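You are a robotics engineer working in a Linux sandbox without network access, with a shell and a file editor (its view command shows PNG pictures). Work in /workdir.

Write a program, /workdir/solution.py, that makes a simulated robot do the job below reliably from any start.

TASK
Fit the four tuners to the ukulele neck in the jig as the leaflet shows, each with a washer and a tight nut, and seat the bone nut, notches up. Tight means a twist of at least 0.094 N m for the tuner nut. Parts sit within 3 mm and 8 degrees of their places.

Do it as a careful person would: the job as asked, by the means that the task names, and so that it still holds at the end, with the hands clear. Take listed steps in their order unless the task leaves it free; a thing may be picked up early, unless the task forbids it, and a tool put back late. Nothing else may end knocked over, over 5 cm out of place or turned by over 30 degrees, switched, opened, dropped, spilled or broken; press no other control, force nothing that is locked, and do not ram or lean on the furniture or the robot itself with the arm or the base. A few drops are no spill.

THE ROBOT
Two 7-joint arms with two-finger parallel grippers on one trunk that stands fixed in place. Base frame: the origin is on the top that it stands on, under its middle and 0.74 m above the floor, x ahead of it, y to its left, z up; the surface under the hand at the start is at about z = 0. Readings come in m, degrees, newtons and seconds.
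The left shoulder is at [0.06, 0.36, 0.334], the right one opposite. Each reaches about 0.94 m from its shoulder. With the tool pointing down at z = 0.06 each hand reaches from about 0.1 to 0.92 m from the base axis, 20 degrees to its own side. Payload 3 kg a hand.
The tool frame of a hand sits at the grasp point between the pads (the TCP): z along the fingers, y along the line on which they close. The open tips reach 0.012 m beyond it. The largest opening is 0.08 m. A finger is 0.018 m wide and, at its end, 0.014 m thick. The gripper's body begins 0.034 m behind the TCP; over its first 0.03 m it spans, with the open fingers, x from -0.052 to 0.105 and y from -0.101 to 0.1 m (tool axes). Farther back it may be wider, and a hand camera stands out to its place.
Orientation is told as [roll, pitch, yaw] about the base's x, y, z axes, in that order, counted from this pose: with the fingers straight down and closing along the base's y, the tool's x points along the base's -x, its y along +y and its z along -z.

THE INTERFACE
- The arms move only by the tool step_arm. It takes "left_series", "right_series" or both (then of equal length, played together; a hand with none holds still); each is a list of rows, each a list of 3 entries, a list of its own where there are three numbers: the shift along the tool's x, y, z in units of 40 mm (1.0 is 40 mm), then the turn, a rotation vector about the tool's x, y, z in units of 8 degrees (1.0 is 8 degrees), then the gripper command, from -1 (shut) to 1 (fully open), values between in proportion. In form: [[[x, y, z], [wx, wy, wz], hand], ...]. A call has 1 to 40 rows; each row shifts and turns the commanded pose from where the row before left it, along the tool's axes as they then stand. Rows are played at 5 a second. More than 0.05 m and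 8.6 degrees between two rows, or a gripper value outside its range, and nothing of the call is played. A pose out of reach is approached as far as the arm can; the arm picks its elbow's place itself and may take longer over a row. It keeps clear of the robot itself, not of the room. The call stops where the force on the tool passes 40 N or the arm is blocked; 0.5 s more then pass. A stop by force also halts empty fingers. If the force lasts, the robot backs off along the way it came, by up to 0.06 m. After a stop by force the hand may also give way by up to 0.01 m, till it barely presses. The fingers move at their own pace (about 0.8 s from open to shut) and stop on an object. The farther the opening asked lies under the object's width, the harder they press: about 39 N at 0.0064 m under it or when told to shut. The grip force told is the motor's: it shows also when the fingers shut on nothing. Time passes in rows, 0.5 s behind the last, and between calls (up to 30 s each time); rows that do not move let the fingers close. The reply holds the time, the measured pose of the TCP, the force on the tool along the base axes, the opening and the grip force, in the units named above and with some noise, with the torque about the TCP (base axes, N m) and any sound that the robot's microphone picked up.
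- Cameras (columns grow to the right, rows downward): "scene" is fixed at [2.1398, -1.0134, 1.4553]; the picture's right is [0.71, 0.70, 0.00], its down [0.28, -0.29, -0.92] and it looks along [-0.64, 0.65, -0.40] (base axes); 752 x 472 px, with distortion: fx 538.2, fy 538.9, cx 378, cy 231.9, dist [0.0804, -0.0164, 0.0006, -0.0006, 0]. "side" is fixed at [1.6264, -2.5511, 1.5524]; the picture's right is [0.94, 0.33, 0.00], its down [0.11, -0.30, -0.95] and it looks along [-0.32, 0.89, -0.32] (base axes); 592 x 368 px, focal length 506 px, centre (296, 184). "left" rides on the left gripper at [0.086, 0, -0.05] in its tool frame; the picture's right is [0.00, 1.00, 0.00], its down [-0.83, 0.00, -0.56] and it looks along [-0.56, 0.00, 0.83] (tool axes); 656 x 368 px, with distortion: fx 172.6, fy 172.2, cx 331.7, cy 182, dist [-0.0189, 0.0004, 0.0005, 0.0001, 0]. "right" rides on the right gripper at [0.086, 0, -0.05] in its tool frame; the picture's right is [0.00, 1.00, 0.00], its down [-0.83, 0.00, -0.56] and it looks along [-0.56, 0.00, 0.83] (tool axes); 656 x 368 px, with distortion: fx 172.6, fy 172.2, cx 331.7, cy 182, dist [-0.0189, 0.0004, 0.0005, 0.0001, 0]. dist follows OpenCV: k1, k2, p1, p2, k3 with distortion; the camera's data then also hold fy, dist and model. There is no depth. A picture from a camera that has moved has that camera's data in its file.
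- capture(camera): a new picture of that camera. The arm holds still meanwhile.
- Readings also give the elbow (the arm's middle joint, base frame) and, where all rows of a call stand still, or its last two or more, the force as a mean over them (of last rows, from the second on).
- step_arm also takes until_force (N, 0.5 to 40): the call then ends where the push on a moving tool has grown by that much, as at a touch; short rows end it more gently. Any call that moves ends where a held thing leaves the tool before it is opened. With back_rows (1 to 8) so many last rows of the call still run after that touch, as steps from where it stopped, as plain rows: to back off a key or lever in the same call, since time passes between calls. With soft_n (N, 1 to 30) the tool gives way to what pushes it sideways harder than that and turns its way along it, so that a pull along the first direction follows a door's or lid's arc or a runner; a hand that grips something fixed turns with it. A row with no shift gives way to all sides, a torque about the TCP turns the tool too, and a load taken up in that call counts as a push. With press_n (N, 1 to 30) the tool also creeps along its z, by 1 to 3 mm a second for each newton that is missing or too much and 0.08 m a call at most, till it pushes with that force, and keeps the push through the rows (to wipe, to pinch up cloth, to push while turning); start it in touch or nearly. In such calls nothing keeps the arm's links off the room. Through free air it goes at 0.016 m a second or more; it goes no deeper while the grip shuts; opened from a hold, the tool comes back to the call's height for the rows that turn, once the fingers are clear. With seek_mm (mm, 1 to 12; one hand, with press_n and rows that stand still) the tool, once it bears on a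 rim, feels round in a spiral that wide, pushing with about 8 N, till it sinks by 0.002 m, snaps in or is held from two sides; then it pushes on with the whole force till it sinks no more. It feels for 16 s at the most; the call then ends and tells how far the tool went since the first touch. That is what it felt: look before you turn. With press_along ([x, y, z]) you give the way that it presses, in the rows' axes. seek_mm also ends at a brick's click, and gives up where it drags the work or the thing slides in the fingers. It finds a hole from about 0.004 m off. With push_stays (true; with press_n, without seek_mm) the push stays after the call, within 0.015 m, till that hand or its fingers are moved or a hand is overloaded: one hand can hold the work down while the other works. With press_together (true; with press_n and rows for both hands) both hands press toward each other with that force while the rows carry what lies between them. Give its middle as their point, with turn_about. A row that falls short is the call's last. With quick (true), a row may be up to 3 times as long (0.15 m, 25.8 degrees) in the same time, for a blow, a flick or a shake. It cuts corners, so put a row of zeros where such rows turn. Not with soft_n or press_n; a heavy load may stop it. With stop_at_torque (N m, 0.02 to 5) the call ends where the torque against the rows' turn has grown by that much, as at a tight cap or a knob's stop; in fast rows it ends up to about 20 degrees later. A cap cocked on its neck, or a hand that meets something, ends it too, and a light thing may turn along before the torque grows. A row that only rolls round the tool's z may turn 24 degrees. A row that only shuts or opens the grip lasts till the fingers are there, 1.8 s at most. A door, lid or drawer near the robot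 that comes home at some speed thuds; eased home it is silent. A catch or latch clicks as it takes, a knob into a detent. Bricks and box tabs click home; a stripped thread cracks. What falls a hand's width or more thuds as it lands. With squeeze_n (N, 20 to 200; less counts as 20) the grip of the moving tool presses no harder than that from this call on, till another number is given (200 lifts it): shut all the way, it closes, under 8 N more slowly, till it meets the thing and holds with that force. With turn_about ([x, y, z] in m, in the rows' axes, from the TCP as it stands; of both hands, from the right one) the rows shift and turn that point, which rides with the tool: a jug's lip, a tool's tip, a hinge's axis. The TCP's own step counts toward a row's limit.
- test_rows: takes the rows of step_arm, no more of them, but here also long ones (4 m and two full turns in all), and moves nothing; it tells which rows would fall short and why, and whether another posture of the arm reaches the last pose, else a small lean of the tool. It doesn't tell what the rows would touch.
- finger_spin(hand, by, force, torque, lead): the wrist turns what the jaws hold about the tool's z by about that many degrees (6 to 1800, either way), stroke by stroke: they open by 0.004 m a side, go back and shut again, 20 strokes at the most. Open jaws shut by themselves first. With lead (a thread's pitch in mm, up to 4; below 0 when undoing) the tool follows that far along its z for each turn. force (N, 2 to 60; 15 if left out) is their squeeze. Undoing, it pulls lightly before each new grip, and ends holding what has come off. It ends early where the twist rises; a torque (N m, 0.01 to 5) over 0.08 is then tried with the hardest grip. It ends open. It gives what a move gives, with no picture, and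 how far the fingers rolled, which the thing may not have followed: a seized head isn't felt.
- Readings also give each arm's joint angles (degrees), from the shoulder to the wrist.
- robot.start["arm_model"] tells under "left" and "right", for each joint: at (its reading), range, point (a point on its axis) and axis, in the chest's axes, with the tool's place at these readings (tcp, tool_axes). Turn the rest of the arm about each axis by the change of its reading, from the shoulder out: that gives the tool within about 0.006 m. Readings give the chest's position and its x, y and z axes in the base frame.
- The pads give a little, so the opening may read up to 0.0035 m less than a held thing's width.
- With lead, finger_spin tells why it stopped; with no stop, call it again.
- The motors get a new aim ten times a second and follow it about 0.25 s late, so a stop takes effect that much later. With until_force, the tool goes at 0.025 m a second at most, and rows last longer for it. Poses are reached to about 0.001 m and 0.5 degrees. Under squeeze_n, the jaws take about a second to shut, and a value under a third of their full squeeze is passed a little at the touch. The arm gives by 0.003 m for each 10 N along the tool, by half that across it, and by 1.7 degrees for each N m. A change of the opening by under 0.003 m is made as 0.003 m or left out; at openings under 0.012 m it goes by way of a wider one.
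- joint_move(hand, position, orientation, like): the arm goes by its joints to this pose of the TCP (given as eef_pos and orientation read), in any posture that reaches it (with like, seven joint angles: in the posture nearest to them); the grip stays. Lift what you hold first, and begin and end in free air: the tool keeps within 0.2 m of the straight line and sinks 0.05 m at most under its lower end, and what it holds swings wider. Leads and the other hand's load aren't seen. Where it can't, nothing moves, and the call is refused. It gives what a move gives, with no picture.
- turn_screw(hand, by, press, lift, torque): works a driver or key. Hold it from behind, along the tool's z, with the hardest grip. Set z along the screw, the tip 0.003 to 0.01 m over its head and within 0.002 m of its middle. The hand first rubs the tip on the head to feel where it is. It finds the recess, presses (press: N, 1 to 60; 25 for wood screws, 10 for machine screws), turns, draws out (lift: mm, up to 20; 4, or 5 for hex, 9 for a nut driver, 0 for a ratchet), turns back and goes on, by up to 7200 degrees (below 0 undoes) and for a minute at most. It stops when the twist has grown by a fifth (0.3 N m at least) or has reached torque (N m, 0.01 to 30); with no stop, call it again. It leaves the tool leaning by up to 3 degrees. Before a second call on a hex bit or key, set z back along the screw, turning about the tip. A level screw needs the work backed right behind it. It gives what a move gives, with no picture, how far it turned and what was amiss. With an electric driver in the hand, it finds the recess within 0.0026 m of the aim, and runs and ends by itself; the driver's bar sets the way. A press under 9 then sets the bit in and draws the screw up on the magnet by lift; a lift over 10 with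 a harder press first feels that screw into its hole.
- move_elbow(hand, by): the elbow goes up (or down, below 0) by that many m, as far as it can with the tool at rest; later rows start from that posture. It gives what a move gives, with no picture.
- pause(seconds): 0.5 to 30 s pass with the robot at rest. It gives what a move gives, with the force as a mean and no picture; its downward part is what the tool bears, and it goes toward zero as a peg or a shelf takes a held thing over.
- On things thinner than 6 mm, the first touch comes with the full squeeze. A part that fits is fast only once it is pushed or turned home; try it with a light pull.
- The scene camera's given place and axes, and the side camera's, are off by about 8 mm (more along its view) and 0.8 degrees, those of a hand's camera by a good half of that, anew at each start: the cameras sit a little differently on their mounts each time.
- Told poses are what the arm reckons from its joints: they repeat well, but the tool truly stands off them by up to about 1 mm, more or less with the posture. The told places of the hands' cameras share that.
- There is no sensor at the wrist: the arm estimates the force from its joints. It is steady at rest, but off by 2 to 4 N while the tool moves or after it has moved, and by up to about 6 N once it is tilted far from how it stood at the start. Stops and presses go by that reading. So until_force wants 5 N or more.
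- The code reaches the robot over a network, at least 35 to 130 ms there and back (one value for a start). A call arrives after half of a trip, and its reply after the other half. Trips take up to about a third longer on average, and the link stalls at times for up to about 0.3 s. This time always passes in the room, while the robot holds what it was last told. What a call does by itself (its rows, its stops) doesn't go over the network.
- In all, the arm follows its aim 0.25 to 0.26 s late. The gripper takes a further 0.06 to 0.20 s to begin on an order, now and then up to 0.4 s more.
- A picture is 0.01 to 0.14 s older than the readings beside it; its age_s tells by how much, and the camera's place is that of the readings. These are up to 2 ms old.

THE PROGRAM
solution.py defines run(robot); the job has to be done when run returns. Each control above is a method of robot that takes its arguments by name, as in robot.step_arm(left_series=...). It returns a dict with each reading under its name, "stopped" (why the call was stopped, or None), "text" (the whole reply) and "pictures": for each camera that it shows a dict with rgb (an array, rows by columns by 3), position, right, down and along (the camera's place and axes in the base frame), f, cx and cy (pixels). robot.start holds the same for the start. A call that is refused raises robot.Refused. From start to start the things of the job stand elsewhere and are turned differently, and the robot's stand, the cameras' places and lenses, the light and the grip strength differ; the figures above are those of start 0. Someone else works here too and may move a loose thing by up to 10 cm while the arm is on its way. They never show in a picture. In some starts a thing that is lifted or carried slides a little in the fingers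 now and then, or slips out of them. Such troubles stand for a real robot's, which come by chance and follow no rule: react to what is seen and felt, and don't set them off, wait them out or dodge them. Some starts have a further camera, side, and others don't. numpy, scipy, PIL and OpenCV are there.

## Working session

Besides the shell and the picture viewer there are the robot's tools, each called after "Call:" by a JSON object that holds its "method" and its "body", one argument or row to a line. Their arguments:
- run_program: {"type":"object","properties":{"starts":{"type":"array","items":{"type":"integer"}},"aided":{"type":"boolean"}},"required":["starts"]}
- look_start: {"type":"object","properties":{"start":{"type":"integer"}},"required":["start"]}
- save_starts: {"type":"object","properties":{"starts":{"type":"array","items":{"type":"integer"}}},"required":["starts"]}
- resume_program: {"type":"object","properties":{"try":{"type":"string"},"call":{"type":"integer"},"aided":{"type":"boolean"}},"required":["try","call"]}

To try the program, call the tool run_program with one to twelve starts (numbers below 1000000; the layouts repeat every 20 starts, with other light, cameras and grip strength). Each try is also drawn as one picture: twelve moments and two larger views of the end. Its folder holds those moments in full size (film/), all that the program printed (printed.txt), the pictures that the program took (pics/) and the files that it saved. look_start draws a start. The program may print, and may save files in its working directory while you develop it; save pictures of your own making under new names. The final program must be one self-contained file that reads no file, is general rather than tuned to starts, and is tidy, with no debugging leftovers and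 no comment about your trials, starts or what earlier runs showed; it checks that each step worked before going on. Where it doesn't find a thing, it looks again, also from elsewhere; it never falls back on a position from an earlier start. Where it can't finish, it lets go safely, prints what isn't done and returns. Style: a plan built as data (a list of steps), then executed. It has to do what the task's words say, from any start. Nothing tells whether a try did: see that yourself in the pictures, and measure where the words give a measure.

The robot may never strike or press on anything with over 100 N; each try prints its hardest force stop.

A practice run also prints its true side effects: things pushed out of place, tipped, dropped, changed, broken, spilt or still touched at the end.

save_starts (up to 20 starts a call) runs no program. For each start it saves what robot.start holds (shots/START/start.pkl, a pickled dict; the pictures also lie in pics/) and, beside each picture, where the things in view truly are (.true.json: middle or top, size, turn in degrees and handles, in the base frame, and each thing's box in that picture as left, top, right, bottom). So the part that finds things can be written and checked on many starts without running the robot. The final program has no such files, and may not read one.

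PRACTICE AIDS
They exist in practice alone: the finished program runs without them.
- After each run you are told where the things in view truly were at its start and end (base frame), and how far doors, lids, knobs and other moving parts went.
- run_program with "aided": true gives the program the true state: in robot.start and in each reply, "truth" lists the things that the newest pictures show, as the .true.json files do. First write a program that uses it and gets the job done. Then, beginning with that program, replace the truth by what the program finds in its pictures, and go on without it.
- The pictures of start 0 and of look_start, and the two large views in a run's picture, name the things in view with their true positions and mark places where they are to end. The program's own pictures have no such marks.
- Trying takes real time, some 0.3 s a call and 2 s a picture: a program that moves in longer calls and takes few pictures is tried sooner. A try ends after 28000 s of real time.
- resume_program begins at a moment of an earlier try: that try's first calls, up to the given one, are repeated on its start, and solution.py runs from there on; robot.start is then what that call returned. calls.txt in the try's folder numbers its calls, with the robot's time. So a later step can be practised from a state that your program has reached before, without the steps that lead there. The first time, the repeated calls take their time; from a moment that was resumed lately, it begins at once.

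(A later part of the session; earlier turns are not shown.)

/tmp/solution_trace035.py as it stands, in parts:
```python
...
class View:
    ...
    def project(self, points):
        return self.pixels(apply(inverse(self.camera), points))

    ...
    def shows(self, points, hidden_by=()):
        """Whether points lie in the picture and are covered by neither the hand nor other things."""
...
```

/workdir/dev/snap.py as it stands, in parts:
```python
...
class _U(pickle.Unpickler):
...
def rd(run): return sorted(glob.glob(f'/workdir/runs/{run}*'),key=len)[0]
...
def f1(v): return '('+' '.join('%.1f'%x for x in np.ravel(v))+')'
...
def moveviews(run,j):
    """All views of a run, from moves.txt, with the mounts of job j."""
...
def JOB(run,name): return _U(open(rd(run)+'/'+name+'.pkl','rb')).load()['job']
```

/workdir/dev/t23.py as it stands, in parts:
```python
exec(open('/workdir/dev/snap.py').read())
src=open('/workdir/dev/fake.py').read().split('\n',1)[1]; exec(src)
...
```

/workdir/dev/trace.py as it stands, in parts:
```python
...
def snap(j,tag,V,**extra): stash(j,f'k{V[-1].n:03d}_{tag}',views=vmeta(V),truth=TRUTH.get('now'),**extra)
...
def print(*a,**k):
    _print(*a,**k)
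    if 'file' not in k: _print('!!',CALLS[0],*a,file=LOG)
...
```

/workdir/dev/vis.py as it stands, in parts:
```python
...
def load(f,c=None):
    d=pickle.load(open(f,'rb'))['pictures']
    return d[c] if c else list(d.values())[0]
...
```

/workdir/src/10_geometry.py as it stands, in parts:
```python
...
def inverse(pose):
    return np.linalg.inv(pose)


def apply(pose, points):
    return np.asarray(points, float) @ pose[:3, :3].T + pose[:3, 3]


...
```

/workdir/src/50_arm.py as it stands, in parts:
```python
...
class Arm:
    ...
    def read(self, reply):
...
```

```bash
cd /workdir; d=runs/040_start17; sed -n '283,341p' $d/log.txt | grep -v "hunch\|forget" | cut -c1-130; ls $d | grep -v "^k\|^step"; cat > dev/t17.py <<'E'
exec(open('/workdir/dev/snap.py').read())
j=JOB('040_start17','step14'); W=np.array([601,239,11.]); print(f1(apply(inverse(j.mat.pose),W)), f1(apply(inverse(j.jig.pose),W)))
V=moveviews('040_start17',j); ims=[]
for n in sorted(V):
    v=V[n]
    if n>96 and v.shows(W[None])[0] and np.linalg.norm(v.eye-W)<260:
        c=v.project(W[None])[0].astype(int); im=np.zeros((60,60,3),np.uint8); cr=v.rgb[max(0,c[1]-30):c[1]+30,max(0,c[0]-30):c[0]+30]; im[:cr.shape[0],:cr.shape[1]]=cr
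        im=cv2.resize(im,(180,180),interpolation=cv2.INTER_CUBIC); cv2.putText(im,str(n),(3,14),0,.5,(255,255,255)); ims.append(im)
ims=ims[:32]; ims+=[ims[0]*0]*(-len(ims)%8)
cv2.imwrite('v/a.png',np.vstack([np.hstack(ims[i:i+8]) for i in range(0,len(ims),8)])[:,:,::-1])
E
rm -f v/a.png; python dev/t17.py
```

```text
== 19 seat the bone nut call 1367 real 2672
  look 359 bone nut (5.6 203.3 79.7) y95 t101 s0.67 moved 12.2
  look 362 bone nut (5.5 203.5 80.4) y91 t101 s0.66 true+291.7 moved 0.8
!! 1385 seat the bone nut: there is no room to take hold of the part
  look 365 bone nut (4.6 203.3 79.4) y85 t101 s0.67 true+292.3 moved 1.3
!! 1395 seat the bone nut: there is no room to take hold of the part
  look 368 bone nut (5.2 193.8 78.3) y-89 t78 s0.53 true+291.8 moved 1.1
!! 1405 seat the bone nut: there is no room to take hold of the part
  look 371 bone nut (-5.6 193.3 80.3) y92 t103 s0.63 moved 10.8
  look 374 bone nut (5.1 203.3 81.5) y-86 t108 s0.67 moved 10.7
  look 377 bone nut (4.2 193.4 80.1) y-90 t102 s0.66 true+292.8 moved 1.3
!! 1433 seat the bone nut: there is no room to take hold of the part
  look 380 bone nut (5.1 193.5 81.5) y-88 t90 s0.43 moved 2.6
 survey (7.6 199.0 79.0)
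  noticed 385 bone nut (228.9 364.7 -0.7) y2 t31 s0.59
  look 388 bone nut (227.4 363.9 2.5) y21 t90 s0.60 true+0.7 moved 1.5
  hover 389 m0.64 w102 (0.5 -0.1 0.0)
  take left bone nut True tilt 0 yaw 10 open+14 cost 60 w35.0 miss (-0.1 0.0 -0.5)
  set aside bone nut (167.8 -148.3 49.8) y30 t45 s0.60 true+521.6
  look 392 bone nut (166.4 -148.6 50.5) y-131 t90 s0.72 true+0.6 moved 3.9
  look 395 bone nut (166.6 -148.4 50.5) y20 t90 s0.69 true+0.6 moved 0.2
  hover 396 m0.84 w102 (-0.2 -0.2 0.0)
  take right bone nut True tilt 50 yaw -150 open+14 cost 35 w35.4 miss (-0.5 0.0 -0.3)
  set aside bone nut (69.9 -454.3 1.2) y-60 t30 s0.69 true+322.1
  look 399 bone nut (69.2 -453.0 2.5) y114 t90 s0.63 true+0.6 moved 3.2
  hover 400 m0.85 w111 (0.3 0.2 0.0)
  take right bone nut True tilt 40 yaw -61 open+14 cost 40 w34.9 miss (-0.2 0.0 0.3)
  set aside bone nut (70.3 -454.1 3.0) y120 t35 s0.63 true+4.2
  look 403 bone nut (70.1 -453.4 2.5) y100 t90 s0.64 true+0.6 moved 4.8
  look 406 bone nut (70.0 -453.2 2.5) y113 t90 s0.64 true+0.6 moved 0.2
  hover 407 m0.83 w111 (0.2 -0.1 0.0)
  take right bone nut True tilt 40 yaw -60 open+14 cost 40 w35.4 miss (0.2 0.0 -0.5)
  set aside bone nut (71.0 -453.4 2.1) y120 t40 s0.64 true+3.2
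!! 1574 seat the bone nut: the bone nut could not be set up for fitting
  look 410 bone nut (69.0 -450.5 2.5) y120 t90 s0.74 true+0.9 moved 3.9
  look 413 bone nut (68.7 -450.3 2.5) y121 t90 s0.62 true+1.1 moved 0.3
  hover 414 m0.86 w111 (0.2 -0.3 0.0)
  take right bone nut True tilt 40 yaw -61 open+14 cost 40 w35.0 miss (-0.4 0.0 0.4)
  set aside bone nut (70.3 -458.1 2.0) y-130 t35 s0.62 true+3.2
  look 417 bone nut (69.7 -458.7 2.5) y-128 t90 s0.71 true+0.7 moved 3.8
  look 420 bone nut (70.1 -458.6 2.5) y-131 t90 s0.65 true+0.7 moved 0.4
  hover 421 m0.83 w103 (-0.1 0.1 0.0)
  take right bone nut True tilt 40 yaw 50 open+14 cost 40 w35.0 miss (0.1 0.0 -0.0)
  set aside bone nut (70.0 -458.8 1.9) y51 t40 s0.65 true+3.5
  look 424 bone nut (68.9 -460.0 2.5) y-130 t90 s0.71 true+0.6 moved 3.2
  hover 425 m0.82 w103 (0.3 -0.2 0.0)
  take right bone nut True tilt 40 yaw 50 open+14 cost 40 w35.0 miss (0.1 0.0 0.1)
  set aside bone nut (70.2 -458.4 2.8) y50 t35 s0.71 true+3.9
  look 428 bone nut (71.3 -456.7 2.5) y-105 t90 s0.73 true+0.9 moved 6.0
  look 431 bone nut (71.5 -456.5 2.5) y-131 t90 s0.63 true+1.0 moved 0.3
  hover 432 m0.84 w103 (-0.3 -0.3 0.0)
  take right bone nut True tilt 40 yaw 51 open+14 cost 40 w34.9 miss (0.1 0.0 0.1)
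  set aside bone nut (69.7 -458.0 3.1) y50 t35 s0.63 true+5.9
!! 1695 seat the bone nut: the bone nut could not be set up for fitting
!! 1695 Not done: seat the bone nut
== 99 let go call 1695 real 3009
== 20 move the hands clear call 1697 real 3011
end real 3012 calls 1699
calls.txt
film
film.png
log.txt
moves.txt
pics
printed.txt
solution.py
(178.1 130.6 11.0) (175.3 129.6 11.0)
```

View /workdir/v/a.png

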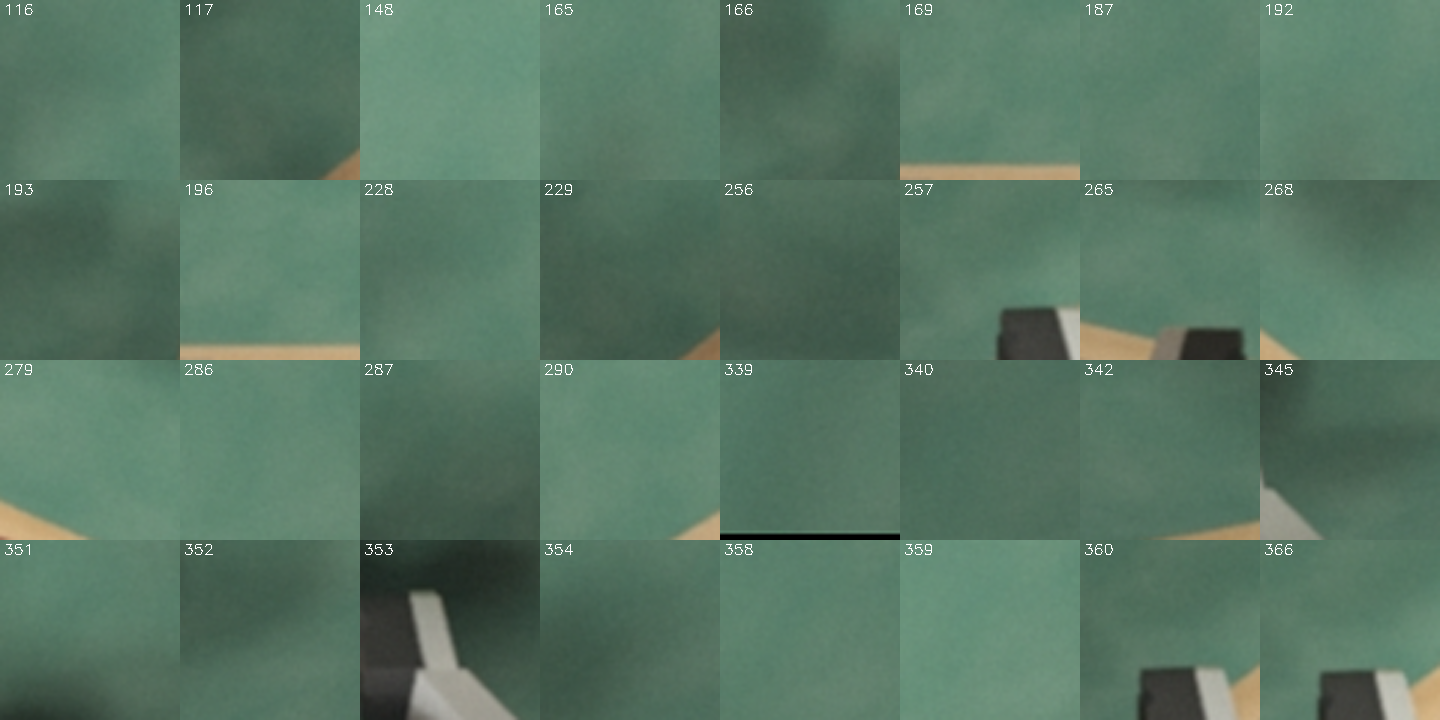

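```bash
cd /workdir; cat > dev/track.py <<'E'
import sys
exec(open('/workdir/dev/snap.py').read())
run,key=sys.argv[1:3]; last={}
for f in sorted(glob.glob(rd(run)+'/k*.pkl')):
    d=_U(open(f,'rb')).load(); j=d['job']
    for t in d.get('truth') or []:
        if key in t['name']:
            c=np.array(t['centre'])*1000
            if t['name'] not in last or np.linalg.norm(last[t['name']]-c)>3:
                print(f.split('/')[-1][:12],t['name'][:30],f1(c),'jig',f1(apply(inverse(j.jig.pose),c)),'size',f1(np.array(t['size'])*1000)); last[t['name']]=c
E
python dev/track.py 040_start17 washer | cut -c1-140; sed -n '/^371 /,+6p' runs/040_start17/moves.txt | cut -c1-200;  sed -n '/^366 /,+4p' runs/040_start17/moves.txt | cut -c1-200
```

```text
k013_notice. brass tuner washer (425.0 368.0 19.0) jig (-0.4 258.5 19.0) size (17.0 17.0 2.0)
k013_notice. brass tuner washer (425.0 414.0 19.0) jig (-0.5 304.5 19.0) size (17.0 17.0 2.0)
k023_notice. brass tuner washer (425.0 368.0 19.0) jig (0.0 258.2 19.0) size (17.0 17.0 2.0)
k023_notice. brass tuner washer (425.0 414.0 19.0) jig (0.0 304.2 19.0) size (17.0 17.0 2.0)
k026_look16. brass tuner washer (425.0 368.0 19.0) jig (0.0 258.2 19.0) size (17.0 17.0 2.0)
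k026_look16. brass tuner washer (425.0 414.0 19.0) jig (0.0 304.2 19.0) size (17.0 17.0 2.0)
k029_look16. brass tuner washer (425.0 368.0 19.0) jig (0.0 258.2 19.0) size (17.0 17.0 2.0)
k029_look16. brass tuner washer (425.0 414.0 19.0) jig (0.0 304.2 19.0) size (17.0 17.0 2.0)
k032_look13. brass tuner washer (425.0 368.0 19.0) jig (0.0 258.2 19.0) size (17.0 17.0 2.0)
k032_look13. brass tuner washer (425.0 414.0 19.0) jig (0.0 304.2 19.0) size (17.0 17.0 2.0)
k033_still13 brass tuner washer (425.0 368.0 19.0) jig (0.0 258.2 19.0) size (17.0 17.0 2.0)
k033_still13 brass tuner washer (425.0 414.0 19.0) jig (0.0 304.2 19.0) size (17.0 17.0 2.0)
k034_hold.pk brass tuner washer (425.0 368.0 19.0) jig (0.0 258.2 19.0) size (17.0 17.0 2.0)
k034_hold.pk brass tuner washer (425.0 414.0 19.0) jig (0.0 304.2 19.0) size (17.0 17.0 2.0)
k034_jig.pkl brass tuner washer (425.0 368.0 19.0) jig (0.0 258.2 19.0) size (17.0 17.0 2.0)
k034_jig.pkl brass tuner washer (425.0 414.0 19.0) jig (0.0 304.2 19.0) size (17.0 17.0 2.0)
k035_hold.pk brass tuner washer (425.0 368.0 19.0) jig (0.6 257.7 19.0) size (17.0 17.0 2.0)
k035_hold.pk brass tuner washer (425.0 414.0 19.0) jig (0.6 303.7 19.0) size (17.0 17.0 2.0)
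k035_hold.pk brass tuner washer (379.0 368.0 19.0) jig (-45.4 257.8 19.0) size (17.0 17.0 2.0)
k035_hold.pk brass tuner washer (379.0 414.0 19.0) jig (-45.4 303.8 19.0) size (17.0 17.0 2.0)
k035_jig.pkl brass tuner washer (425.0 368.0 19.0) jig (0.6 257.7 19.0) size (17.0 17.0 2.0)
k035_jig.pkl brass tuner washer (425.0 414.0 19.0) jig (0.6 303.7 19.0) size (17.0 17.0 2.0)
k035_jig.pkl brass tuner washer (379.0 368.0 19.0) jig (-45.4 257.8 19.0) size (17.0 17.0 2.0)
k035_jig.pkl brass tuner washer (379.0 414.0 19.0) jig (-45.4 303.8 19.0) size (17.0 17.0 2.0)
k038_jig.pkl brass tuner washer (425.0 368.0 19.0) jig (0.4 258.1 19.0) size (17.0 17.0 2.0)
k038_jig.pkl brass tuner washer (425.0 414.0 19.0) jig (0.4 304.1 19.0) size (17.0 17.0 2.0)
k038_jig.pkl brass tuner washer (379.0 368.0 19.0) jig (-45.6 258.1 19.0) size (17.0 17.0 2.0)
k038_jig.pkl brass tuner washer (379.0 414.0 19.0) jig (-45.6 304.1 19.0) size (17.0 17.0 2.0)
k038_look13. brass tuner washer (425.0 368.0 19.0) jig (0.0 258.2 19.0) size (17.0 17.0 2.0)
k038_look13. brass tuner washer (425.0 414.0 19.0) jig (-0.0 304.2 19.0) size (17.0 17.0 2.0)
k038_look13. brass tuner washer (379.0 368.0 19.0) jig (-46.0 258.2 19.0) size (17.0 17.0 2.0)
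k038_look13. brass tuner washer (379.0 414.0 19.0) jig (-46.0 304.2 19.0) size (17.0 17.0 2.0)
k041_look14. brass tuner washer (425.0 368.0 19.0) jig (0.0 258.2 19.0) size (17.0 17.0 2.0)
k041_look14. brass tuner washer (425.0 414.0 19.0) jig (-0.0 304.2 19.0) size (17.0 17.0 2.0)
k042_still14 brass tuner washer (425.0 368.0 19.0) jig (0.0 258.2 19.0) size (17.0 17.0 2.0)
k042_still14 brass tuner washer (425.0 414.0 19.0) jig (-0.0 304.2 19.0) size (17.0 17.0 2.0)
k043_hold.pk brass tuner washer (425.0 368.0 19.0) jig (0.0 258.2 19.0) size (17.0 17.0 2.0)
k043_hold.pk brass tuner washer (425.0 414.0 19.0) jig (-0.0 304.2 19.0) size (17.0 17.0 2.0)
k043_hold.pk brass tuner washer (379.0 368.0 19.0) jig (-46.0 258.2 19.0) size (17.0 17.0 2.0)
k043_hold.pk brass tuner washer (379.0 414.0 19.0) jig (-46.0 304.2 19.0) size (17.0 17.0 2.0)
k043_jig.pkl brass tuner washer (425.0 368.0 19.0) jig (0.0 258.2 19.0) size (17.0 17.0 2.0)
k043_jig.pkl brass tuner washer (425.0 414.0 19.0) jig (-0.0 304.2 19.0) size (17.0 17.0 2.0)
k043_jig.pkl brass tuner washer (379.0 368.0 19.0) jig (-46.0 258.2 19.0) size (17.0 17.0 2.0)
k043_jig.pkl brass tuner washer (379.0 414.0 19.0) jig (-46.0 304.2 19.0) size (17.0 17.0 2.0)
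k044_hold.pk brass tuner washer (425.0 368.0 19.0) jig (0.6 257.6 19.0) size (17.0 17.0 2.0)
k044_hold.pk brass tuner washer (425.0 414.0 19.0) jig (0.6 303.6 19.0) size (17.0 17.0 2.0)
k044_hold.pk brass tuner washer (379.0 368.0 19.0) jig (-45.4 257.6 19.0) size (17.0 17.0 2.0)
k044_hold.pk brass tuner washer (379.0 414.0 19.0) jig (-45.4 303.6 19.0) size (17.0 17.0 2.0)
k044_jig.pkl brass tuner washer (425.0 368.0 19.0) jig (0.6 257.6 19.0) size (17.0 17.0 2.0)
k044_jig.pkl brass tuner washer (425.0 414.0 19.0) jig (0.6 303.6 19.0) size (17.0 17.0 2.0)
k044_jig.pkl brass tuner washer (379.0 368.0 19.0) jig (-45.4 257.6 19.0) size (17.0 17.0 2.0)
k044_jig.pkl brass tuner washer (379.0 414.0 19.0) jig (-45.4 303.6 19.0) size (17.0 17.0 2.0)
k047_jig.pkl brass tuner washer (425.0 368.0 19.0) jig (0.1 257.8 19.0) size (17.0 17.0 2.0)
k047_jig.pkl brass tuner washer (425.0 414.0 19.0) jig (0.1 303.8 19.0) size (17.0 17.0 2.0)
k047_jig.pkl brass tuner washer (379.0 368.0 19.0) jig (-45.9 257.8 19.0) size (17.0 17.0 2.0)
k047_jig.pkl brass tuner washer (379.0 414.0 19.0) jig (-45.9 303.8 19.0) size (17.0 17.0 2.0)
k047_look14. brass tuner washer (425.0 368.0 19.0) jig (-0.2 258.1 19.0) size (17.0 17.0 2.0)
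k047_look14. brass tuner washer (425.0 414.0 19.0) jig (-0.2 304.1 19.0) size (17.0 17.0 2.0)
k047_look14. brass tuner washer (379.0 368.0 19.0) jig (-46.2 258.0 19.0) size (17.0 17.0 2.0)
k047_look14. brass tuner washer (379.0 414.0 19.0) jig (-46.2 304.0 19.0) size (17.0 17.0 2.0)
k050_look15. brass tuner washer (425.0 368.0 19.0) jig (-0.2 258.1 19.0) size (17.0 17.0 2.0)
k050_look15. brass tuner washer (425.0 414.0 19.0) jig (-0.2 304.1 19.0) size (17.0 17.0 2.0)
k050_look15. brass tuner washer (379.0 368.0 19.0) jig (-46.2 258.0 19.0) size (17.0 17.0 2.0)
k051_still15 brass tuner washer (425.0 368.0 19.0) jig (-0.2 258.1 19.0) size (17.0 17.0 2.0)
k051_still15 brass tuner washer (425.0 414.0 19.0) jig (-0.2 304.1 19.0) size (17.0 17.0 2.0)
k052_hold.pk brass tuner washer (425.0 368.0 19.0) jig (-0.2 258.1 19.0) size (17.0 17.0 2.0)
k052_hold.pk brass tuner washer (425.0 414.0 19.0) jig (-0.2 304.1 19.0) size (17.0 17.0 2.0)
k052_hold.pk brass tuner washer (379.0 368.0 19.0) jig (-46.2 258.0 19.0) size (17.0 17.0 2.0)
k052_hold.pk brass tuner washer (379.0 414.0 19.0) jig (-46.2 304.0 19.0) size (17.0 17.0 2.0)
k052_jig.pkl brass tuner washer (425.0 368.0 19.0) jig (-0.2 258.1 19.0) size (17.0 17.0 2.0)
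k052_jig.pkl brass tuner washer (425.0 414.0 19.0) jig (-0.2 304.1 19.0) size (17.0 17.0 2.0)
k052_jig.pkl brass tuner washer (379.0 368.0 19.0) jig (-46.2 258.0 19.0) size (17.0 17.0 2.0)
k052_jig.pkl brass tuner washer (379.0 414.0 19.0) jig (-46.2 304.0 19.0) size (17.0 17.0 2.0)
k053_hold.pk brass tuner washer (425.0 368.0 19.0) jig (0.3 257.8 19.0) size (17.0 17.0 2.0)
k053_hold.pk brass tuner washer (425.0 414.0 19.0) jig (0.4 303.8 19.0) size (17.0 17.0 2.0)
k053_hold.pk brass tuner washer (379.0 368.0 19.0) jig (-45.7 257.8 19.0) size (17.0 17.0 2.0)
k053_hold.pk brass tuner washer (379.0 414.0 19.0) jig (-45.6 303.8 19.0) size (17.0 17.0 2.0)
k053_jig.pkl brass tuner washer (425.0 368.0 19.0) jig (0.3 257.8 19.0) size (17.0 17.0 2.0)
k053_jig.pkl brass tuner washer (425.0 414.0 19.0) jig (0.4 303.8 19.0) size (17.0 17.0 2.0)
k053_jig.pkl brass tuner washer (379.0 368.0 19.0) jig (-45.7 257.8 19.0) size (17.0 17.0 2.0)
k053_jig.pkl brass tuner washer (379.0 414.0 19.0) jig (-45.6 303.8 19.0) size (17.0 17.0 2.0)
k056_jig.pkl brass tuner washer (425.0 368.0 19.0) jig (0.1 257.9 19.0) size (17.0 17.0 2.0)
k056_jig.pkl brass tuner washer (425.0 414.0 19.0) jig (0.1 303.9 19.0) size (17.0 17.0 2.0)
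k056_jig.pkl brass tuner washer (379.0 368.0 19.0) jig (-45.9 257.9 19.0) size (17.0 17.0 2.0)
k056_jig.pkl brass tuner washer (379.0 414.0 19.0) jig (-45.9 303.9 19.0) size (17.0 17.0 2.0)
k056_look15. brass tuner washer (425.0 368.0 19.0) jig (-0.0 258.0 19.0) size (17.0 17.0 2.0)
k056_look15. brass tuner washer (425.0 414.0 19.0) jig (-0.1 304.0 19.0) size (17.0 17.0 2.0)
k056_look15. brass tuner washer (379.0 368.0 19.0) jig (-46.0 257.9 19.0) size (17.0 17.0 2.0)
k056_look15. brass tuner washer (379.0 414.0 19.0) jig (-46.1 303.9 19.0) size (17.0 17.0 2.0)
k059_look16. brass tuner washer (425.0 368.0 19.0) jig (-0.0 258.0 19.0) size (17.0 17.0 2.0)
k059_look16. brass tuner washer (425.0 414.0 19.0) jig (-0.1 304.0 19.0) size (17.0 17.0 2.0)
k060_still16 brass tuner washer (425.0 368.0 19.0) jig (-0.0 258.0 19.0) size (17.0 17.0 2.0)
k060_still16 brass tuner washer (425.0 414.0 19.0) jig (-0.1 304.0 19.0) size (17.0 17.0 2.0)
k063_look16. brass tuner washer (425.0 368.0 19.0) jig (-0.0 258.0 19.0) size (17.0 17.0 2.0)
k063_look16. brass tuner washer (425.0 414.0 19.0) jig (-0.1 304.0 19.0) size (17.0 17.0 2.0)
k066_look16. brass tuner washer (425.0 368.0 19.0) jig (-0.0 258.0 19.0) size (17.0 17.0 2.0)
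k066_look16. brass tuner washer (425.0 414.0 19.0) jig (-0.1 304.0 19.0) size (17.0 17.0 2.0)
k067_still16 brass tuner washer (425.0 368.0 19.0) jig (-0.0 258.0 19.0) size (17.0 17.0 2.0)
k067_still16 brass tuner washer (425.0 414.0 19.0) jig (-0.1 304.0 19.0) size (17.0 17.0 2.0)
k067_still16 brass tuner washer (379.0 368.0 19.0) jig (-46.0 257.9 19.0) size (17.0 17.0 2.0)
k067_still16 brass tuner washer (379.0 414.0 19.0) jig (-46.1 303.9 19.0) size (17.0 17.0 2.0)
k068_hold.pk brass tuner washer (425.0 368.0 19.0) jig (-0.0 258.0 19.0) size (17.0 17.0 2.0)
k068_hold.pk brass tuner washer (425.0 414.0 19.0) jig (-0.1 304.0 19.0) size (17.0 17.0 2.0)
k068_jig.pkl brass tuner washer (425.0 368.0 19.0) jig (-0.0 258.0 19.0) size (17.0 17.0 2.0)
k068_jig.pkl brass tuner washer (425.0 414.0 19.0) jig (-0.1 304.0 19.0) size (17.0 17.0 2.0)
k069_hold.pk brass tuner washer (425.0 368.0 19.0) jig (0.0 257.4 19.0) size (17.0 17.0 2.0)
k069_hold.pk brass tuner washer (425.0 414.0 19.0) jig (0.0 303.4 19.0) size (17.0 17.0 2.0)
k069_jig.pkl brass tuner washer (425.0 368.0 19.0) jig (0.0 257.4 19.0) size (17.0 17.0 2.0)
k069_jig.pkl brass tuner washer (425.0 414.0 19.0) jig (0.0 303.4 19.0) size (17.0 17.0 2.0)
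k072_jig.pkl brass tuner washer (425.0 368.0 19.0) jig (-0.6 258.2 19.0) size (17.0 17.0 2.0)
k072_jig.pkl brass tuner washer (425.0 414.0 19.0) jig (-0.7 304.2 19.0) size (17.0 17.0 2.0)
k072_look16. brass tuner washer (425.0 368.0 19.0) jig (-0.4 258.1 19.0) size (17.0 17.0 2.0)
k072_look16. brass tuner washer (425.0 414.0 19.0) jig (-0.4 304.1 19.0) size (17.0 17.0 2.0)
k075_jig.pkl brass tuner washer (425.0 368.0 19.0) jig (-0.4 258.1 19.0) size (17.0 17.0 2.0)
k075_jig.pkl brass tuner washer (425.0 414.0 19.0) jig (-0.4 304.1 19.0) size (17.0 17.0 2.0)
k095_look10. brass tuner washer (425.0 368.0 19.0) jig (-0.9 258.5 19.0) size (17.0 17.0 2.0)
k095_look10. brass tuner washer (425.0 414.0 19.0) jig (-0.9 304.5 19.0) size (17.0 17.0 2.0)
k095_look10. brass tuner washer (379.0 368.0 19.0) jig (-46.9 258.4 19.0) size (17.0 17.0 2.0)
k095_look10. brass tuner washer (379.0 414.0 19.0) jig (-46.9 304.4 19.0) size (17.0 17.0 2.0)
k095_look4.p brass tuner washer (425.0 368.0 19.0) jig (-0.9 258.5 19.0) size (17.0 17.0 2.0)
k095_look4.p brass tuner washer (425.0 414.0 19.0) jig (-0.9 304.5 19.0) size (17.0 17.0 2.0)
k095_look4.p brass tuner washer (379.0 368.0 19.0) jig (-46.9 258.4 19.0) size (17.0 17.0 2.0)
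k095_look4.p brass tuner washer (379.0 414.0 19.0) jig (-46.9 304.4 19.0) size (17.0 17.0 2.0)
k095_look5.p brass tuner washer (425.0 368.0 19.0) jig (-0.9 258.5 19.0) size (17.0 17.0 2.0)
k095_look5.p brass tuner washer (425.0 414.0 19.0) jig (-0.9 304.5 19.0) size (17.0 17.0 2.0)
k095_look5.p brass tuner washer (379.0 368.0 19.0) jig (-46.9 258.4 19.0) size (17.0 17.0 2.0)
k095_look5.p brass tuner washer (379.0 414.0 19.0) jig (-46.9 304.4 19.0) size (17.0 17.0 2.0)
k095_look6.p brass tuner washer (425.0 368.0 19.0) jig (-0.9 258.5 19.0) size (17.0 17.0 2.0)
k095_look6.p brass tuner washer (425.0 414.0 19.0) jig (-0.9 304.5 19.0) size (17.0 17.0 2.0)
k095_look6.p brass tuner washer (379.0 368.0 19.0) jig (-46.9 258.4 19.0) size (17.0 17.0 2.0)
k095_look6.p brass tuner washer (379.0 414.0 19.0) jig (-46.9 304.4 19.0) size (17.0 17.0 2.0)
k096_still4. brass tuner washer (425.0 368.0 19.0) jig (-0.9 258.5 19.0) size (17.0 17.0 2.0)
k096_still4. brass tuner washer (425.0 414.0 19.0) jig (-0.9 304.5 19.0) size (17.0 17.0 2.0)
k096_still4. brass tuner washer (379.0 368.0 19.0) jig (-46.9 258.4 19.0) size (17.0 17.0 2.0)
k096_still4. brass tuner washer (379.0 414.0 19.0) jig (-46.9 304.4 19.0) size (17.0 17.0 2.0)
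k097_hold.pk brass tuner washer (540.0 -63.0 110.0) jig (114.4 -172.4 110.0) size (17.0 17.0 2.0)
k100_jig.pkl brass tuner washer (433.0 -128.0 137.0) jig (7.3 -237.1 137.0) size (17.0 17.0 2.0)
k105_notice. brass tuner washer (471.0 517.0 273.0) jig (45.8 407.4 273.0) size (17.0 17.0 2.0)
k105_notice. brass tuner washer (379.0 368.0 19.0) jig (-46.3 258.5 19.0) size (17.0 17.0 2.0)
k105_notice. brass tuner washer (379.0 414.0 19.0) jig (-46.3 304.5 19.0) size (17.0 17.0 2.0)
k110_notice. brass tuner washer (471.0 517.0 273.0) jig (45.8 407.4 273.0) size (17.0 17.0 2.0)
k110_notice. brass tuner washer (379.0 368.0 19.0) jig (-46.3 258.5 19.0) size (17.0 17.0 2.0)
k115_notice. brass tuner washer (471.0 517.0 273.0) jig (45.8 407.4 273.0) size (17.0 17.0 2.0)
k120_notice. brass tuner washer (520.0 170.0 159.0) jig (94.5 60.3 159.0) size (17.0 17.0 2.0)
k120_notice. brass tuner washer (379.0 368.0 19.0) jig (-46.3 258.5 19.0) size (17.0 17.0 2.0)
k120_notice. brass tuner washer (379.0 414.0 19.0) jig (-46.3 304.5 19.0) size (17.0 17.0 2.0)
k125_notice. brass tuner washer (425.0 368.0 19.0) jig (-0.3 258.4 19.0) size (17.0 17.0 2.0)
k125_notice. brass tuner washer (519.0 410.0 159.0) jig (93.7 300.3 159.0) size (17.0 17.0 2.0)
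k125_notice. brass tuner washer (379.0 368.0 19.0) jig (-46.3 258.5 19.0) size (17.0 17.0 2.0)
k125_notice. brass tuner washer (379.0 414.0 19.0) jig (-46.3 304.5 19.0) size (17.0 17.0 2.0)
k128_look4.p brass tuner washer (425.0 368.0 19.0) jig (-0.3 258.4 19.0) size (17.0 17.0 2.0)
k128_look4.p brass tuner washer (444.0 471.0 83.0) jig (18.8 361.4 83.0) size (17.0 17.0 2.0)
k128_look4.p brass tuner washer (379.0 368.0 19.0) jig (-46.3 258.5 19.0) size (17.0 17.0 2.0)
k128_look4.p brass tuner washer (379.0 414.0 19.0) jig (-46.3 304.5 19.0) size (17.0 17.0 2.0)
k128_look6.p brass tuner washer (425.0 368.0 19.0) jig (-0.3 258.4 19.0) size (17.0 17.0 2.0)
k128_look6.p brass tuner washer (444.0 471.0 83.0) jig (18.8 361.4 83.0) size (17.0 17.0 2.0)
k128_look6.p brass tuner washer (379.0 368.0 19.0) jig (-46.3 258.5 19.0) size (17.0 17.0 2.0)
k128_look6.p brass tuner washer (379.0 414.0 19.0) jig (-46.3 304.5 19.0) size (17.0 17.0 2.0)
k128_look9.p brass tuner washer (425.0 368.0 19.0) jig (-0.3 258.4 19.0) size (17.0 17.0 2.0)
k128_look9.p brass tuner washer (444.0 471.0 83.0) jig (18.8 361.4 83.0) size (17.0 17.0 2.0)
< truncated lines 161-473 >
...s tuner washer (523.0 -58.0 139.0) jig (97.1 -167.7 139.0) size (17.0 17.0 2.0)
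k337_hold.pk brass tuner washer (444.0 -18.0 73.0) jig (18.1 -127.6 73.0) size (17.0 17.0 2.0)
k337_hold.pk brass tuner washer (444.0 -63.0 73.0) jig (18.1 -172.6 73.0) size (17.0 17.0 2.0)
k337_jig.pkl brass tuner washer (407.0 -18.0 73.0) jig (-18.9 -127.6 73.0) size (17.0 17.0 2.0)
k337_jig.pkl brass tuner washer (523.0 -58.0 139.0) jig (97.1 -167.7 139.0) size (17.0 17.0 2.0)
k337_jig.pkl brass tuner washer (444.0 -18.0 73.0) jig (18.1 -127.6 73.0) size (17.0 17.0 2.0)
k337_jig.pkl brass tuner washer (444.0 -63.0 73.0) jig (18.1 -172.6 73.0) size (17.0 17.0 2.0)
k338_hold.pk brass tuner washer (407.0 -18.0 73.0) jig (-19.0 -127.2 73.0) size (17.0 17.0 2.0)
k338_hold.pk brass tuner washer (429.0 -57.0 137.0) jig (3.0 -166.2 137.0) size (17.0 17.0 2.0)
k338_hold.pk brass tuner washer (444.0 -18.0 73.0) jig (18.0 -127.2 73.0) size (17.0 17.0 2.0)
k338_hold.pk brass tuner washer (444.0 -63.0 73.0) jig (18.0 -172.2 73.0) size (17.0 17.0 2.0)
k338_jig.pkl brass tuner washer (407.0 -18.0 73.0) jig (-19.0 -127.2 73.0) size (17.0 17.0 2.0)
k338_jig.pkl brass tuner washer (429.0 -57.0 137.0) jig (3.0 -166.2 137.0) size (17.0 17.0 2.0)
k338_jig.pkl brass tuner washer (444.0 -18.0 73.0) jig (18.0 -127.2 73.0) size (17.0 17.0 2.0)
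k338_jig.pkl brass tuner washer (444.0 -63.0 73.0) jig (18.0 -172.2 73.0) size (17.0 17.0 2.0)
k341_look15. brass tuner washer (407.0 -18.0 73.0) jig (-19.1 -127.2 73.0) size (17.0 17.0 2.0)
k341_look15. brass tuner washer (490.0 424.0 78.0) jig (63.4 314.9 78.0) size (17.0 17.0 2.0)
k341_look15. brass tuner washer (445.0 -18.0 73.0) jig (18.9 -127.1 73.0) size (17.0 17.0 2.0)
k341_look15. brass tuner washer (444.0 -63.0 73.0) jig (18.0 -172.1 73.0) size (17.0 17.0 2.0)
k342_still15 brass tuner washer (407.0 -18.0 73.0) jig (-19.1 -127.2 73.0) size (17.0 17.0 2.0)
k342_still15 brass tuner washer (550.0 382.0 76.0) jig (123.5 273.0 76.0) size (17.0 17.0 2.0)
k342_still15 brass tuner washer (445.0 -18.0 73.0) jig (18.9 -127.1 73.0) size (17.0 17.0 2.0)
k342_still15 brass tuner washer (444.0 -63.0 73.0) jig (18.0 -172.1 73.0) size (17.0 17.0 2.0)
k343_hold.pk brass tuner washer (407.0 -18.0 73.0) jig (-19.1 -127.2 73.0) size (17.0 17.0 2.0)
k343_hold.pk brass tuner washer (523.0 -60.0 137.0) jig (97.0 -169.1 137.0) size (17.0 17.0 2.0)
k343_hold.pk brass tuner washer (445.0 -18.0 73.0) jig (18.9 -127.1 73.0) size (17.0 17.0 2.0)
k343_hold.pk brass tuner washer (444.0 -63.0 73.0) jig (18.0 -172.1 73.0) size (17.0 17.0 2.0)
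k343_jig.pkl brass tuner washer (407.0 -18.0 73.0) jig (-19.1 -127.2 73.0) size (17.0 17.0 2.0)
k343_jig.pkl brass tuner washer (523.0 -60.0 137.0) jig (97.0 -169.1 137.0) size (17.0 17.0 2.0)
k343_jig.pkl brass tuner washer (445.0 -18.0 73.0) jig (18.9 -127.1 73.0) size (17.0 17.0 2.0)
k343_jig.pkl brass tuner washer (444.0 -63.0 73.0) jig (18.0 -172.1 73.0) size (17.0 17.0 2.0)
k344_hold.pk brass tuner washer (407.0 -18.0 73.0) jig (-18.3 -126.9 73.0) size (17.0 17.0 2.0)
k344_hold.pk brass tuner washer (389.0 -57.0 137.0) jig (-36.1 -166.0 137.0) size (17.0 17.0 2.0)
k344_hold.pk brass tuner washer (445.0 -18.0 73.0) jig (19.7 -126.7 73.0) size (17.0 17.0 2.0)
k344_hold.pk brass tuner washer (444.0 -63.0 73.0) jig (18.9 -171.7 73.0) size (17.0 17.0 2.0)
k344_jig.pkl brass tuner washer (407.0 -18.0 73.0) jig (-18.3 -126.9 73.0) size (17.0 17.0 2.0)
k344_jig.pkl brass tuner washer (389.0 -57.0 137.0) jig (-36.1 -166.0 137.0) size (17.0 17.0 2.0)
k344_jig.pkl brass tuner washer (445.0 -18.0 73.0) jig (19.7 -126.7 73.0) size (17.0 17.0 2.0)
k344_jig.pkl brass tuner washer (444.0 -63.0 73.0) jig (18.9 -171.7 73.0) size (17.0 17.0 2.0)
k347_look12. brass tuner washer (406.0 -18.0 73.0) jig (-19.2 -126.9 73.0) size (17.0 17.0 2.0)
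k347_look12. brass tuner washer (525.0 389.0 80.0) jig (97.7 280.7 80.0) size (17.0 17.0 2.0)
k347_look12. brass tuner washer (444.0 -18.0 73.0) jig (18.8 -126.7 73.0) size (17.0 17.0 2.0)
k347_look12. brass tuner washer (443.0 -63.0 73.0) jig (18.0 -171.7 73.0) size (17.0 17.0 2.0)
k348_still12 brass tuner washer (406.0 -18.0 73.0) jig (-19.2 -126.9 73.0) size (17.0 17.0 2.0)
k348_still12 brass tuner washer (456.0 391.0 76.0) jig (28.7 282.4 76.0) size (17.0 17.0 2.0)
k348_still12 brass tuner washer (444.0 -18.0 73.0) jig (18.8 -126.7 73.0) size (17.0 17.0 2.0)
k348_still12 brass tuner washer (443.0 -63.0 73.0) jig (18.0 -171.7 73.0) size (17.0 17.0 2.0)
k349_hold.pk brass tuner washer (406.0 -18.0 73.0) jig (-19.2 -126.9 73.0) size (17.0 17.0 2.0)
k349_hold.pk brass tuner washer (522.0 -15.0 136.0) jig (96.7 -123.3 136.0) size (17.0 17.0 2.0)
k349_hold.pk brass tuner washer (444.0 -18.0 73.0) jig (18.8 -126.7 73.0) size (17.0 17.0 2.0)
k349_hold.pk brass tuner washer (443.0 -63.0 73.0) jig (18.0 -171.7 73.0) size (17.0 17.0 2.0)
k349_jig.pkl brass tuner washer (406.0 -18.0 73.0) jig (-19.2 -126.9 73.0) size (17.0 17.0 2.0)
k349_jig.pkl brass tuner washer (522.0 -15.0 136.0) jig (96.7 -123.3 136.0) size (17.0 17.0 2.0)
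k349_jig.pkl brass tuner washer (444.0 -18.0 73.0) jig (18.8 -126.7 73.0) size (17.0 17.0 2.0)
k349_jig.pkl brass tuner washer (443.0 -63.0 73.0) jig (18.0 -171.7 73.0) size (17.0 17.0 2.0)
k350_hold.pk brass tuner washer (406.0 -18.0 73.0) jig (-17.9 -126.8 73.0) size (17.0 17.0 2.0)
k350_hold.pk brass tuner washer (389.0 -11.0 136.0) jig (-35.0 -119.9 136.0) size (17.0 17.0 2.0)
k350_hold.pk brass tuner washer (444.0 -18.0 73.0) jig (20.1 -126.5 73.0) size (17.0 17.0 2.0)
k350_hold.pk brass tuner washer (443.0 -63.0 73.0) jig (19.4 -171.6 73.0) size (17.0 17.0 2.0)
k350_jig.pkl brass tuner washer (406.0 -18.0 73.0) jig (-17.9 -126.8 73.0) size (17.0 17.0 2.0)
k350_jig.pkl brass tuner washer (389.0 -11.0 136.0) jig (-35.0 -119.9 136.0) size (17.0 17.0 2.0)
k350_jig.pkl brass tuner washer (444.0 -18.0 73.0) jig (20.1 -126.5 73.0) size (17.0 17.0 2.0)
k350_jig.pkl brass tuner washer (443.0 -63.0 73.0) jig (19.4 -171.6 73.0) size (17.0 17.0 2.0)
k353_look13. brass tuner washer (406.0 -17.0 73.0) jig (-18.0 -125.8 73.0) size (17.0 17.0 2.0)
k353_look13. brass tuner washer (572.0 337.0 78.0) jig (145.8 229.2 78.0) size (17.0 17.0 2.0)
k353_look13. brass tuner washer (443.0 -18.0 73.0) jig (19.0 -126.6 73.0) size (17.0 17.0 2.0)
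k353_look13. brass tuner washer (443.0 -63.0 73.0) jig (19.3 -171.6 73.0) size (17.0 17.0 2.0)
k354_still13 brass tuner washer (406.0 -17.0 73.0) jig (-18.0 -125.8 73.0) size (17.0 17.0 2.0)
k354_still13 brass tuner washer (522.0 373.0 76.0) jig (95.6 264.9 76.0) size (17.0 17.0 2.0)
k354_still13 brass tuner washer (443.0 -18.0 73.0) jig (19.0 -126.6 73.0) size (17.0 17.0 2.0)
k354_still13 brass tuner washer (443.0 -63.0 73.0) jig (19.3 -171.6 73.0) size (17.0 17.0 2.0)
k355_hold.pk brass tuner washer (406.0 -17.0 73.0) jig (-18.0 -125.8 73.0) size (17.0 17.0 2.0)
k355_hold.pk brass tuner washer (523.0 -13.0 137.0) jig (99.0 -121.1 137.0) size (17.0 17.0 2.0)
k355_hold.pk brass tuner washer (443.0 -18.0 73.0) jig (19.0 -126.6 73.0) size (17.0 17.0 2.0)
k355_hold.pk brass tuner washer (443.0 -63.0 73.0) jig (19.3 -171.6 73.0) size (17.0 17.0 2.0)
k355_jig.pkl brass tuner washer (406.0 -17.0 73.0) jig (-18.0 -125.8 73.0) size (17.0 17.0 2.0)
k355_jig.pkl brass tuner washer (523.0 -13.0 137.0) jig (99.0 -121.1 137.0) size (17.0 17.0 2.0)
k355_jig.pkl brass tuner washer (443.0 -18.0 73.0) jig (19.0 -126.6 73.0) size (17.0 17.0 2.0)
k355_jig.pkl brass tuner washer (443.0 -63.0 73.0) jig (19.3 -171.6 73.0) size (17.0 17.0 2.0)
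k356_hold.pk brass tuner washer (406.0 -17.0 73.0) jig (-18.2 -125.8 73.0) size (17.0 17.0 2.0)
k356_hold.pk brass tuner washer (426.0 -11.0 138.0) jig (1.8 -119.7 138.0) size (17.0 17.0 2.0)
k356_hold.pk brass tuner washer (443.0 -18.0 73.0) jig (18.8 -126.6 73.0) size (17.0 17.0 2.0)
k356_hold.pk brass tuner washer (443.0 -63.0 73.0) jig (19.0 -171.6 73.0) size (17.0 17.0 2.0)
k356_jig.pkl brass tuner washer (406.0 -17.0 73.0) jig (-18.2 -125.8 73.0) size (17.0 17.0 2.0)
k356_jig.pkl brass tuner washer (426.0 -11.0 138.0) jig (1.8 -119.7 138.0) size (17.0 17.0 2.0)
k356_jig.pkl brass tuner washer (443.0 -18.0 73.0) jig (18.8 -126.6 73.0) size (17.0 17.0 2.0)
k356_jig.pkl brass tuner washer (443.0 -63.0 73.0) jig (19.0 -171.6 73.0) size (17.0 17.0 2.0)
k359_look14. brass tuner washer (406.0 -18.0 73.0) jig (-18.1 -126.9 73.0) size (17.0 17.0 2.0)
k359_look14. brass tuner washer (458.0 286.0 144.0) jig (32.0 177.4 144.0) size (17.0 17.0 2.0)
k359_look14. brass tuner washer (443.0 -18.0 73.0) jig (18.9 -126.7 73.0) size (17.0 17.0 2.0)
k359_look14. brass tuner washer (443.0 -64.0 73.0) jig (19.1 -172.7 73.0) size (17.0 17.0 2.0)
k362_look14. brass tuner washer (406.0 -18.0 73.0) jig (-18.1 -126.9 73.0) size (17.0 17.0 2.0)
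k362_look14. brass tuner washer (402.0 218.0 143.0) jig (-23.6 109.1 143.0) size (17.0 17.0 2.0)
k362_look14. brass tuner washer (443.0 -18.0 73.0) jig (18.9 -126.7 73.0) size (17.0 17.0 2.0)
k362_look14. brass tuner washer (443.0 -64.0 73.0) jig (19.1 -172.7 73.0) size (17.0 17.0 2.0)
k365_look14. brass tuner washer (406.0 -18.0 73.0) jig (-18.1 -126.9 73.0) size (17.0 17.0 2.0)
k365_look14. brass tuner washer (473.0 223.0 144.0) jig (47.4 114.5 144.0) size (17.0 17.0 2.0)
k365_look14. brass tuner washer (443.0 -18.0 73.0) jig (18.9 -126.7 73.0) size (17.0 17.0 2.0)
k365_look14. brass tuner washer (443.0 -64.0 73.0) jig (19.1 -172.7 73.0) size (17.0 17.0 2.0)
k368_look14. brass tuner washer (406.0 -18.0 73.0) jig (-18.1 -126.9 73.0) size (17.0 17.0 2.0)
k368_look14. brass tuner washer (401.0 217.0 143.0) jig (-24.6 108.0 143.0) size (17.0 17.0 2.0)
k368_look14. brass tuner washer (443.0 -18.0 73.0) jig (18.9 -126.7 73.0) size (17.0 17.0 2.0)
k368_look14. brass tuner washer (443.0 -64.0 73.0) jig (19.1 -172.7 73.0) size (17.0 17.0 2.0)
k371_look14. brass tuner washer (406.0 -18.0 73.0) jig (-18.1 -126.9 73.0) size (17.0 17.0 2.0)
k371_look14. brass tuner washer (521.0 278.0 143.0) jig (95.1 169.8 143.0) size (17.0 17.0 2.0)
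k371_look14. brass tuner washer (443.0 -18.0 73.0) jig (18.9 -126.7 73.0) size (17.0 17.0 2.0)
k371_look14. brass tuner washer (443.0 -64.0 73.0) jig (19.1 -172.7 73.0) size (17.0 17.0 2.0)
k374_look14. brass tuner washer (406.0 -18.0 73.0) jig (-18.1 -126.9 73.0) size (17.0 17.0 2.0)
k374_look14. brass tuner washer (450.0 273.0 144.0) jig (24.1 164.3 144.0) size (17.0 17.0 2.0)
k374_look14. brass tuner washer (443.0 -18.0 73.0) jig (18.9 -126.7 73.0) size (17.0 17.0 2.0)
k374_look14. brass tuner washer (443.0 -64.0 73.0) jig (19.1 -172.7 73.0) size (17.0 17.0 2.0)
k377_look14. brass tuner washer (406.0 -18.0 73.0) jig (-18.1 -126.9 73.0) size (17.0 17.0 2.0)
k377_look14. brass tuner washer (505.0 249.0 144.0) jig (79.2 140.7 144.0) size (17.0 17.0 2.0)
k377_look14. brass tuner washer (443.0 -18.0 73.0) jig (18.9 -126.7 73.0) size (17.0 17.0 2.0)
k377_look14. brass tuner washer (443.0 -64.0 73.0) jig (19.1 -172.7 73.0) size (17.0 17.0 2.0)
k380_look14. brass tuner washer (406.0 -18.0 73.0) jig (-18.1 -126.9 73.0) size (17.0 17.0 2.0)
k380_look14. brass tuner washer (371.0 234.0 144.0) jig (-54.7 124.9 144.0) size (17.0 17.0 2.0)
k380_look14. brass tuner washer (443.0 -18.0 73.0) jig (18.9 -126.7 73.0) size (17.0 17.0 2.0)
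k380_look14. brass tuner washer (443.0 -64.0 73.0) jig (19.1 -172.7 73.0) size (17.0 17.0 2.0)
k385_notice. brass tuner washer (406.0 -18.0 73.0) jig (-18.1 -126.9 73.0) size (17.0 17.0 2.0)
k385_notice. brass tuner washer (409.0 223.0 160.0) jig (-16.6 114.1 160.0) size (17.0 17.0 2.0)
k385_notice. brass tuner washer (443.0 -18.0 73.0) jig (18.9 -126.7 73.0) size (17.0 17.0 2.0)
k385_notice. brass tuner washer (443.0 -64.0 73.0) jig (19.1 -172.7 73.0) size (17.0 17.0 2.0)
k388_look16. brass tuner washer (406.0 -18.0 73.0) jig (-18.1 -126.9 73.0) size (17.0 17.0 2.0)
k388_look16. brass tuner washer (586.0 533.0 68.0) jig (158.5 425.2 68.0) size (17.0 17.0 2.0)
k388_look16. brass tuner washer (443.0 -18.0 73.0) jig (18.9 -126.7 73.0) size (17.0 17.0 2.0)
k388_look16. brass tuner washer (443.0 -64.0 73.0) jig (19.1 -172.7 73.0) size (17.0 17.0 2.0)
k389_still16 brass tuner washer (406.0 -18.0 73.0) jig (-18.1 -126.9 73.0) size (17.0 17.0 2.0)
k389_still16 brass tuner washer (665.0 437.0 66.0) jig (238.1 329.7 66.0) size (17.0 17.0 2.0)
k389_still16 brass tuner washer (443.0 -18.0 73.0) jig (18.9 -126.7 73.0) size (17.0 17.0 2.0)
k389_still16 brass tuner washer (443.0 -64.0 73.0) jig (19.1 -172.7 73.0) size (17.0 17.0 2.0)
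k392_look16. brass tuner washer (601.0 239.0 11.0) jig (175.3 131.3 11.0) size (17.0 17.0 2.0)
k406_look16. brass tuner washer (406.0 -18.0 73.0) jig (-18.1 -126.9 73.0) size (17.0 17.0 2.0)
k406_look16. brass tuner washer (601.0 239.0 11.0) jig (175.3 131.3 11.0) size (17.0 17.0 2.0)
k420_look16. brass tuner washer (406.0 -18.0 73.0) jig (-18.1 -126.9 73.0) size (17.0 17.0 2.0)
k420_look16. brass tuner washer (601.0 239.0 11.0) jig (175.3 131.3 11.0) size (17.0 17.0 2.0)
k420_look16. brass tuner washer (443.0 -64.0 73.0) jig (19.1 -172.7 73.0) size (17.0 17.0 2.0)
k421_still16 brass tuner washer (601.0 239.0 11.0) jig (175.3 131.3 11.0) size (17.0 17.0 2.0)
k431_look16. brass tuner washer (406.0 -18.0 73.0) jig (-18.1 -126.9 73.0) size (17.0 17.0 2.0)
k431_look16. brass tuner washer (601.0 239.0 11.0) jig (175.3 131.3 11.0) size (17.0 17.0 2.0)
k431_look16. brass tuner washer (443.0 -64.0 73.0) jig (19.1 -172.7 73.0) size (17.0 17.0 2.0)
k432_still16 brass tuner washer (601.0 239.0 11.0) jig (175.3 131.3 11.0) size (17.0 17.0 2.0)
371 step_arm left 5  (444.9 -63.7 116.0) (-0.1 0.2 -82.6) F (0.1 -0.6 0.3) w0.0 j (-83.0 -35.4 130.1 120.0 40.2 43.3 -61.4) stopped in row 5 (left hand): the held thing left the tool; the commanded po
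372 pause right 0 {'seconds': 1} (482.4 -519.9 259.4) (0.1 0.2 45.3) F (0.9 -0.1 0.2) w16.8 j (-45.5 -11.8 24.7 142.3 6.3 48.8 -70.7) 
373 step_arm left 8 {'until_force': 15} (445.1 -63.4 161.1) (-0.2 0.3 -82.6) F (-2.0 0.5 0.2) w0.0 j (-78.6 -30.8 124.4 120.3 35.2 47.2 -58.3) 
375 step_arm left 8  (508.3 -35.8 124.1) (-0.1 -0.1 -37.4) F (-1.3 -0.5 0.2) w0.0 j (-85.9 -42.7 123.8 113.9 47.5 50.0 -25.9) 
376 capture 98 left
378 step_arm left 5  (422.5 -39.5 123.7) (-0.1 -0.1 -37.4) F (0.6 0.7 0.4) w0.0 j (-71.3 -36.2 119.5 126.5 47.3 44.4 -21.4) 
379 capture 99 left
366 step_arm left 8  (541.6 373.9 74.5) (0.1 0.0 -33.0) F (-1.7 0.6 2.1) w15.5 j (-118.3 -36.5 122.5 136.0 56.6 36.8 -73.4) 
368 step_arm left 16  (540.3 -63.7 114.6) (0.2 0.0 -76.2) F (-0.9 -0.3 0.7) w15.5 j (-96.5 -44.4 133.0 104.5 41.7 49.9 -59.9) 
369 capture 97 left
371 step_arm left 5  (444.9 -63.7 116.0) (-0.1 0.2 -82.6) F (0.1 -0.6 0.3) w0.0 j (-83.0 -35.4 130.1 120.0 40.2 43.3 -61.4) stopped in row 5 (left hand): the held thing left the tool; the commanded po
372 pause right 0 {'seconds': 1} (482.4 -519.9 259.4) (0.1 0.2 45.3) F (0.9 -0.1 0.2) w16.8 j (-45.5 -11.8 24.7 142.3 6.3 48.8 -70.7) 
```

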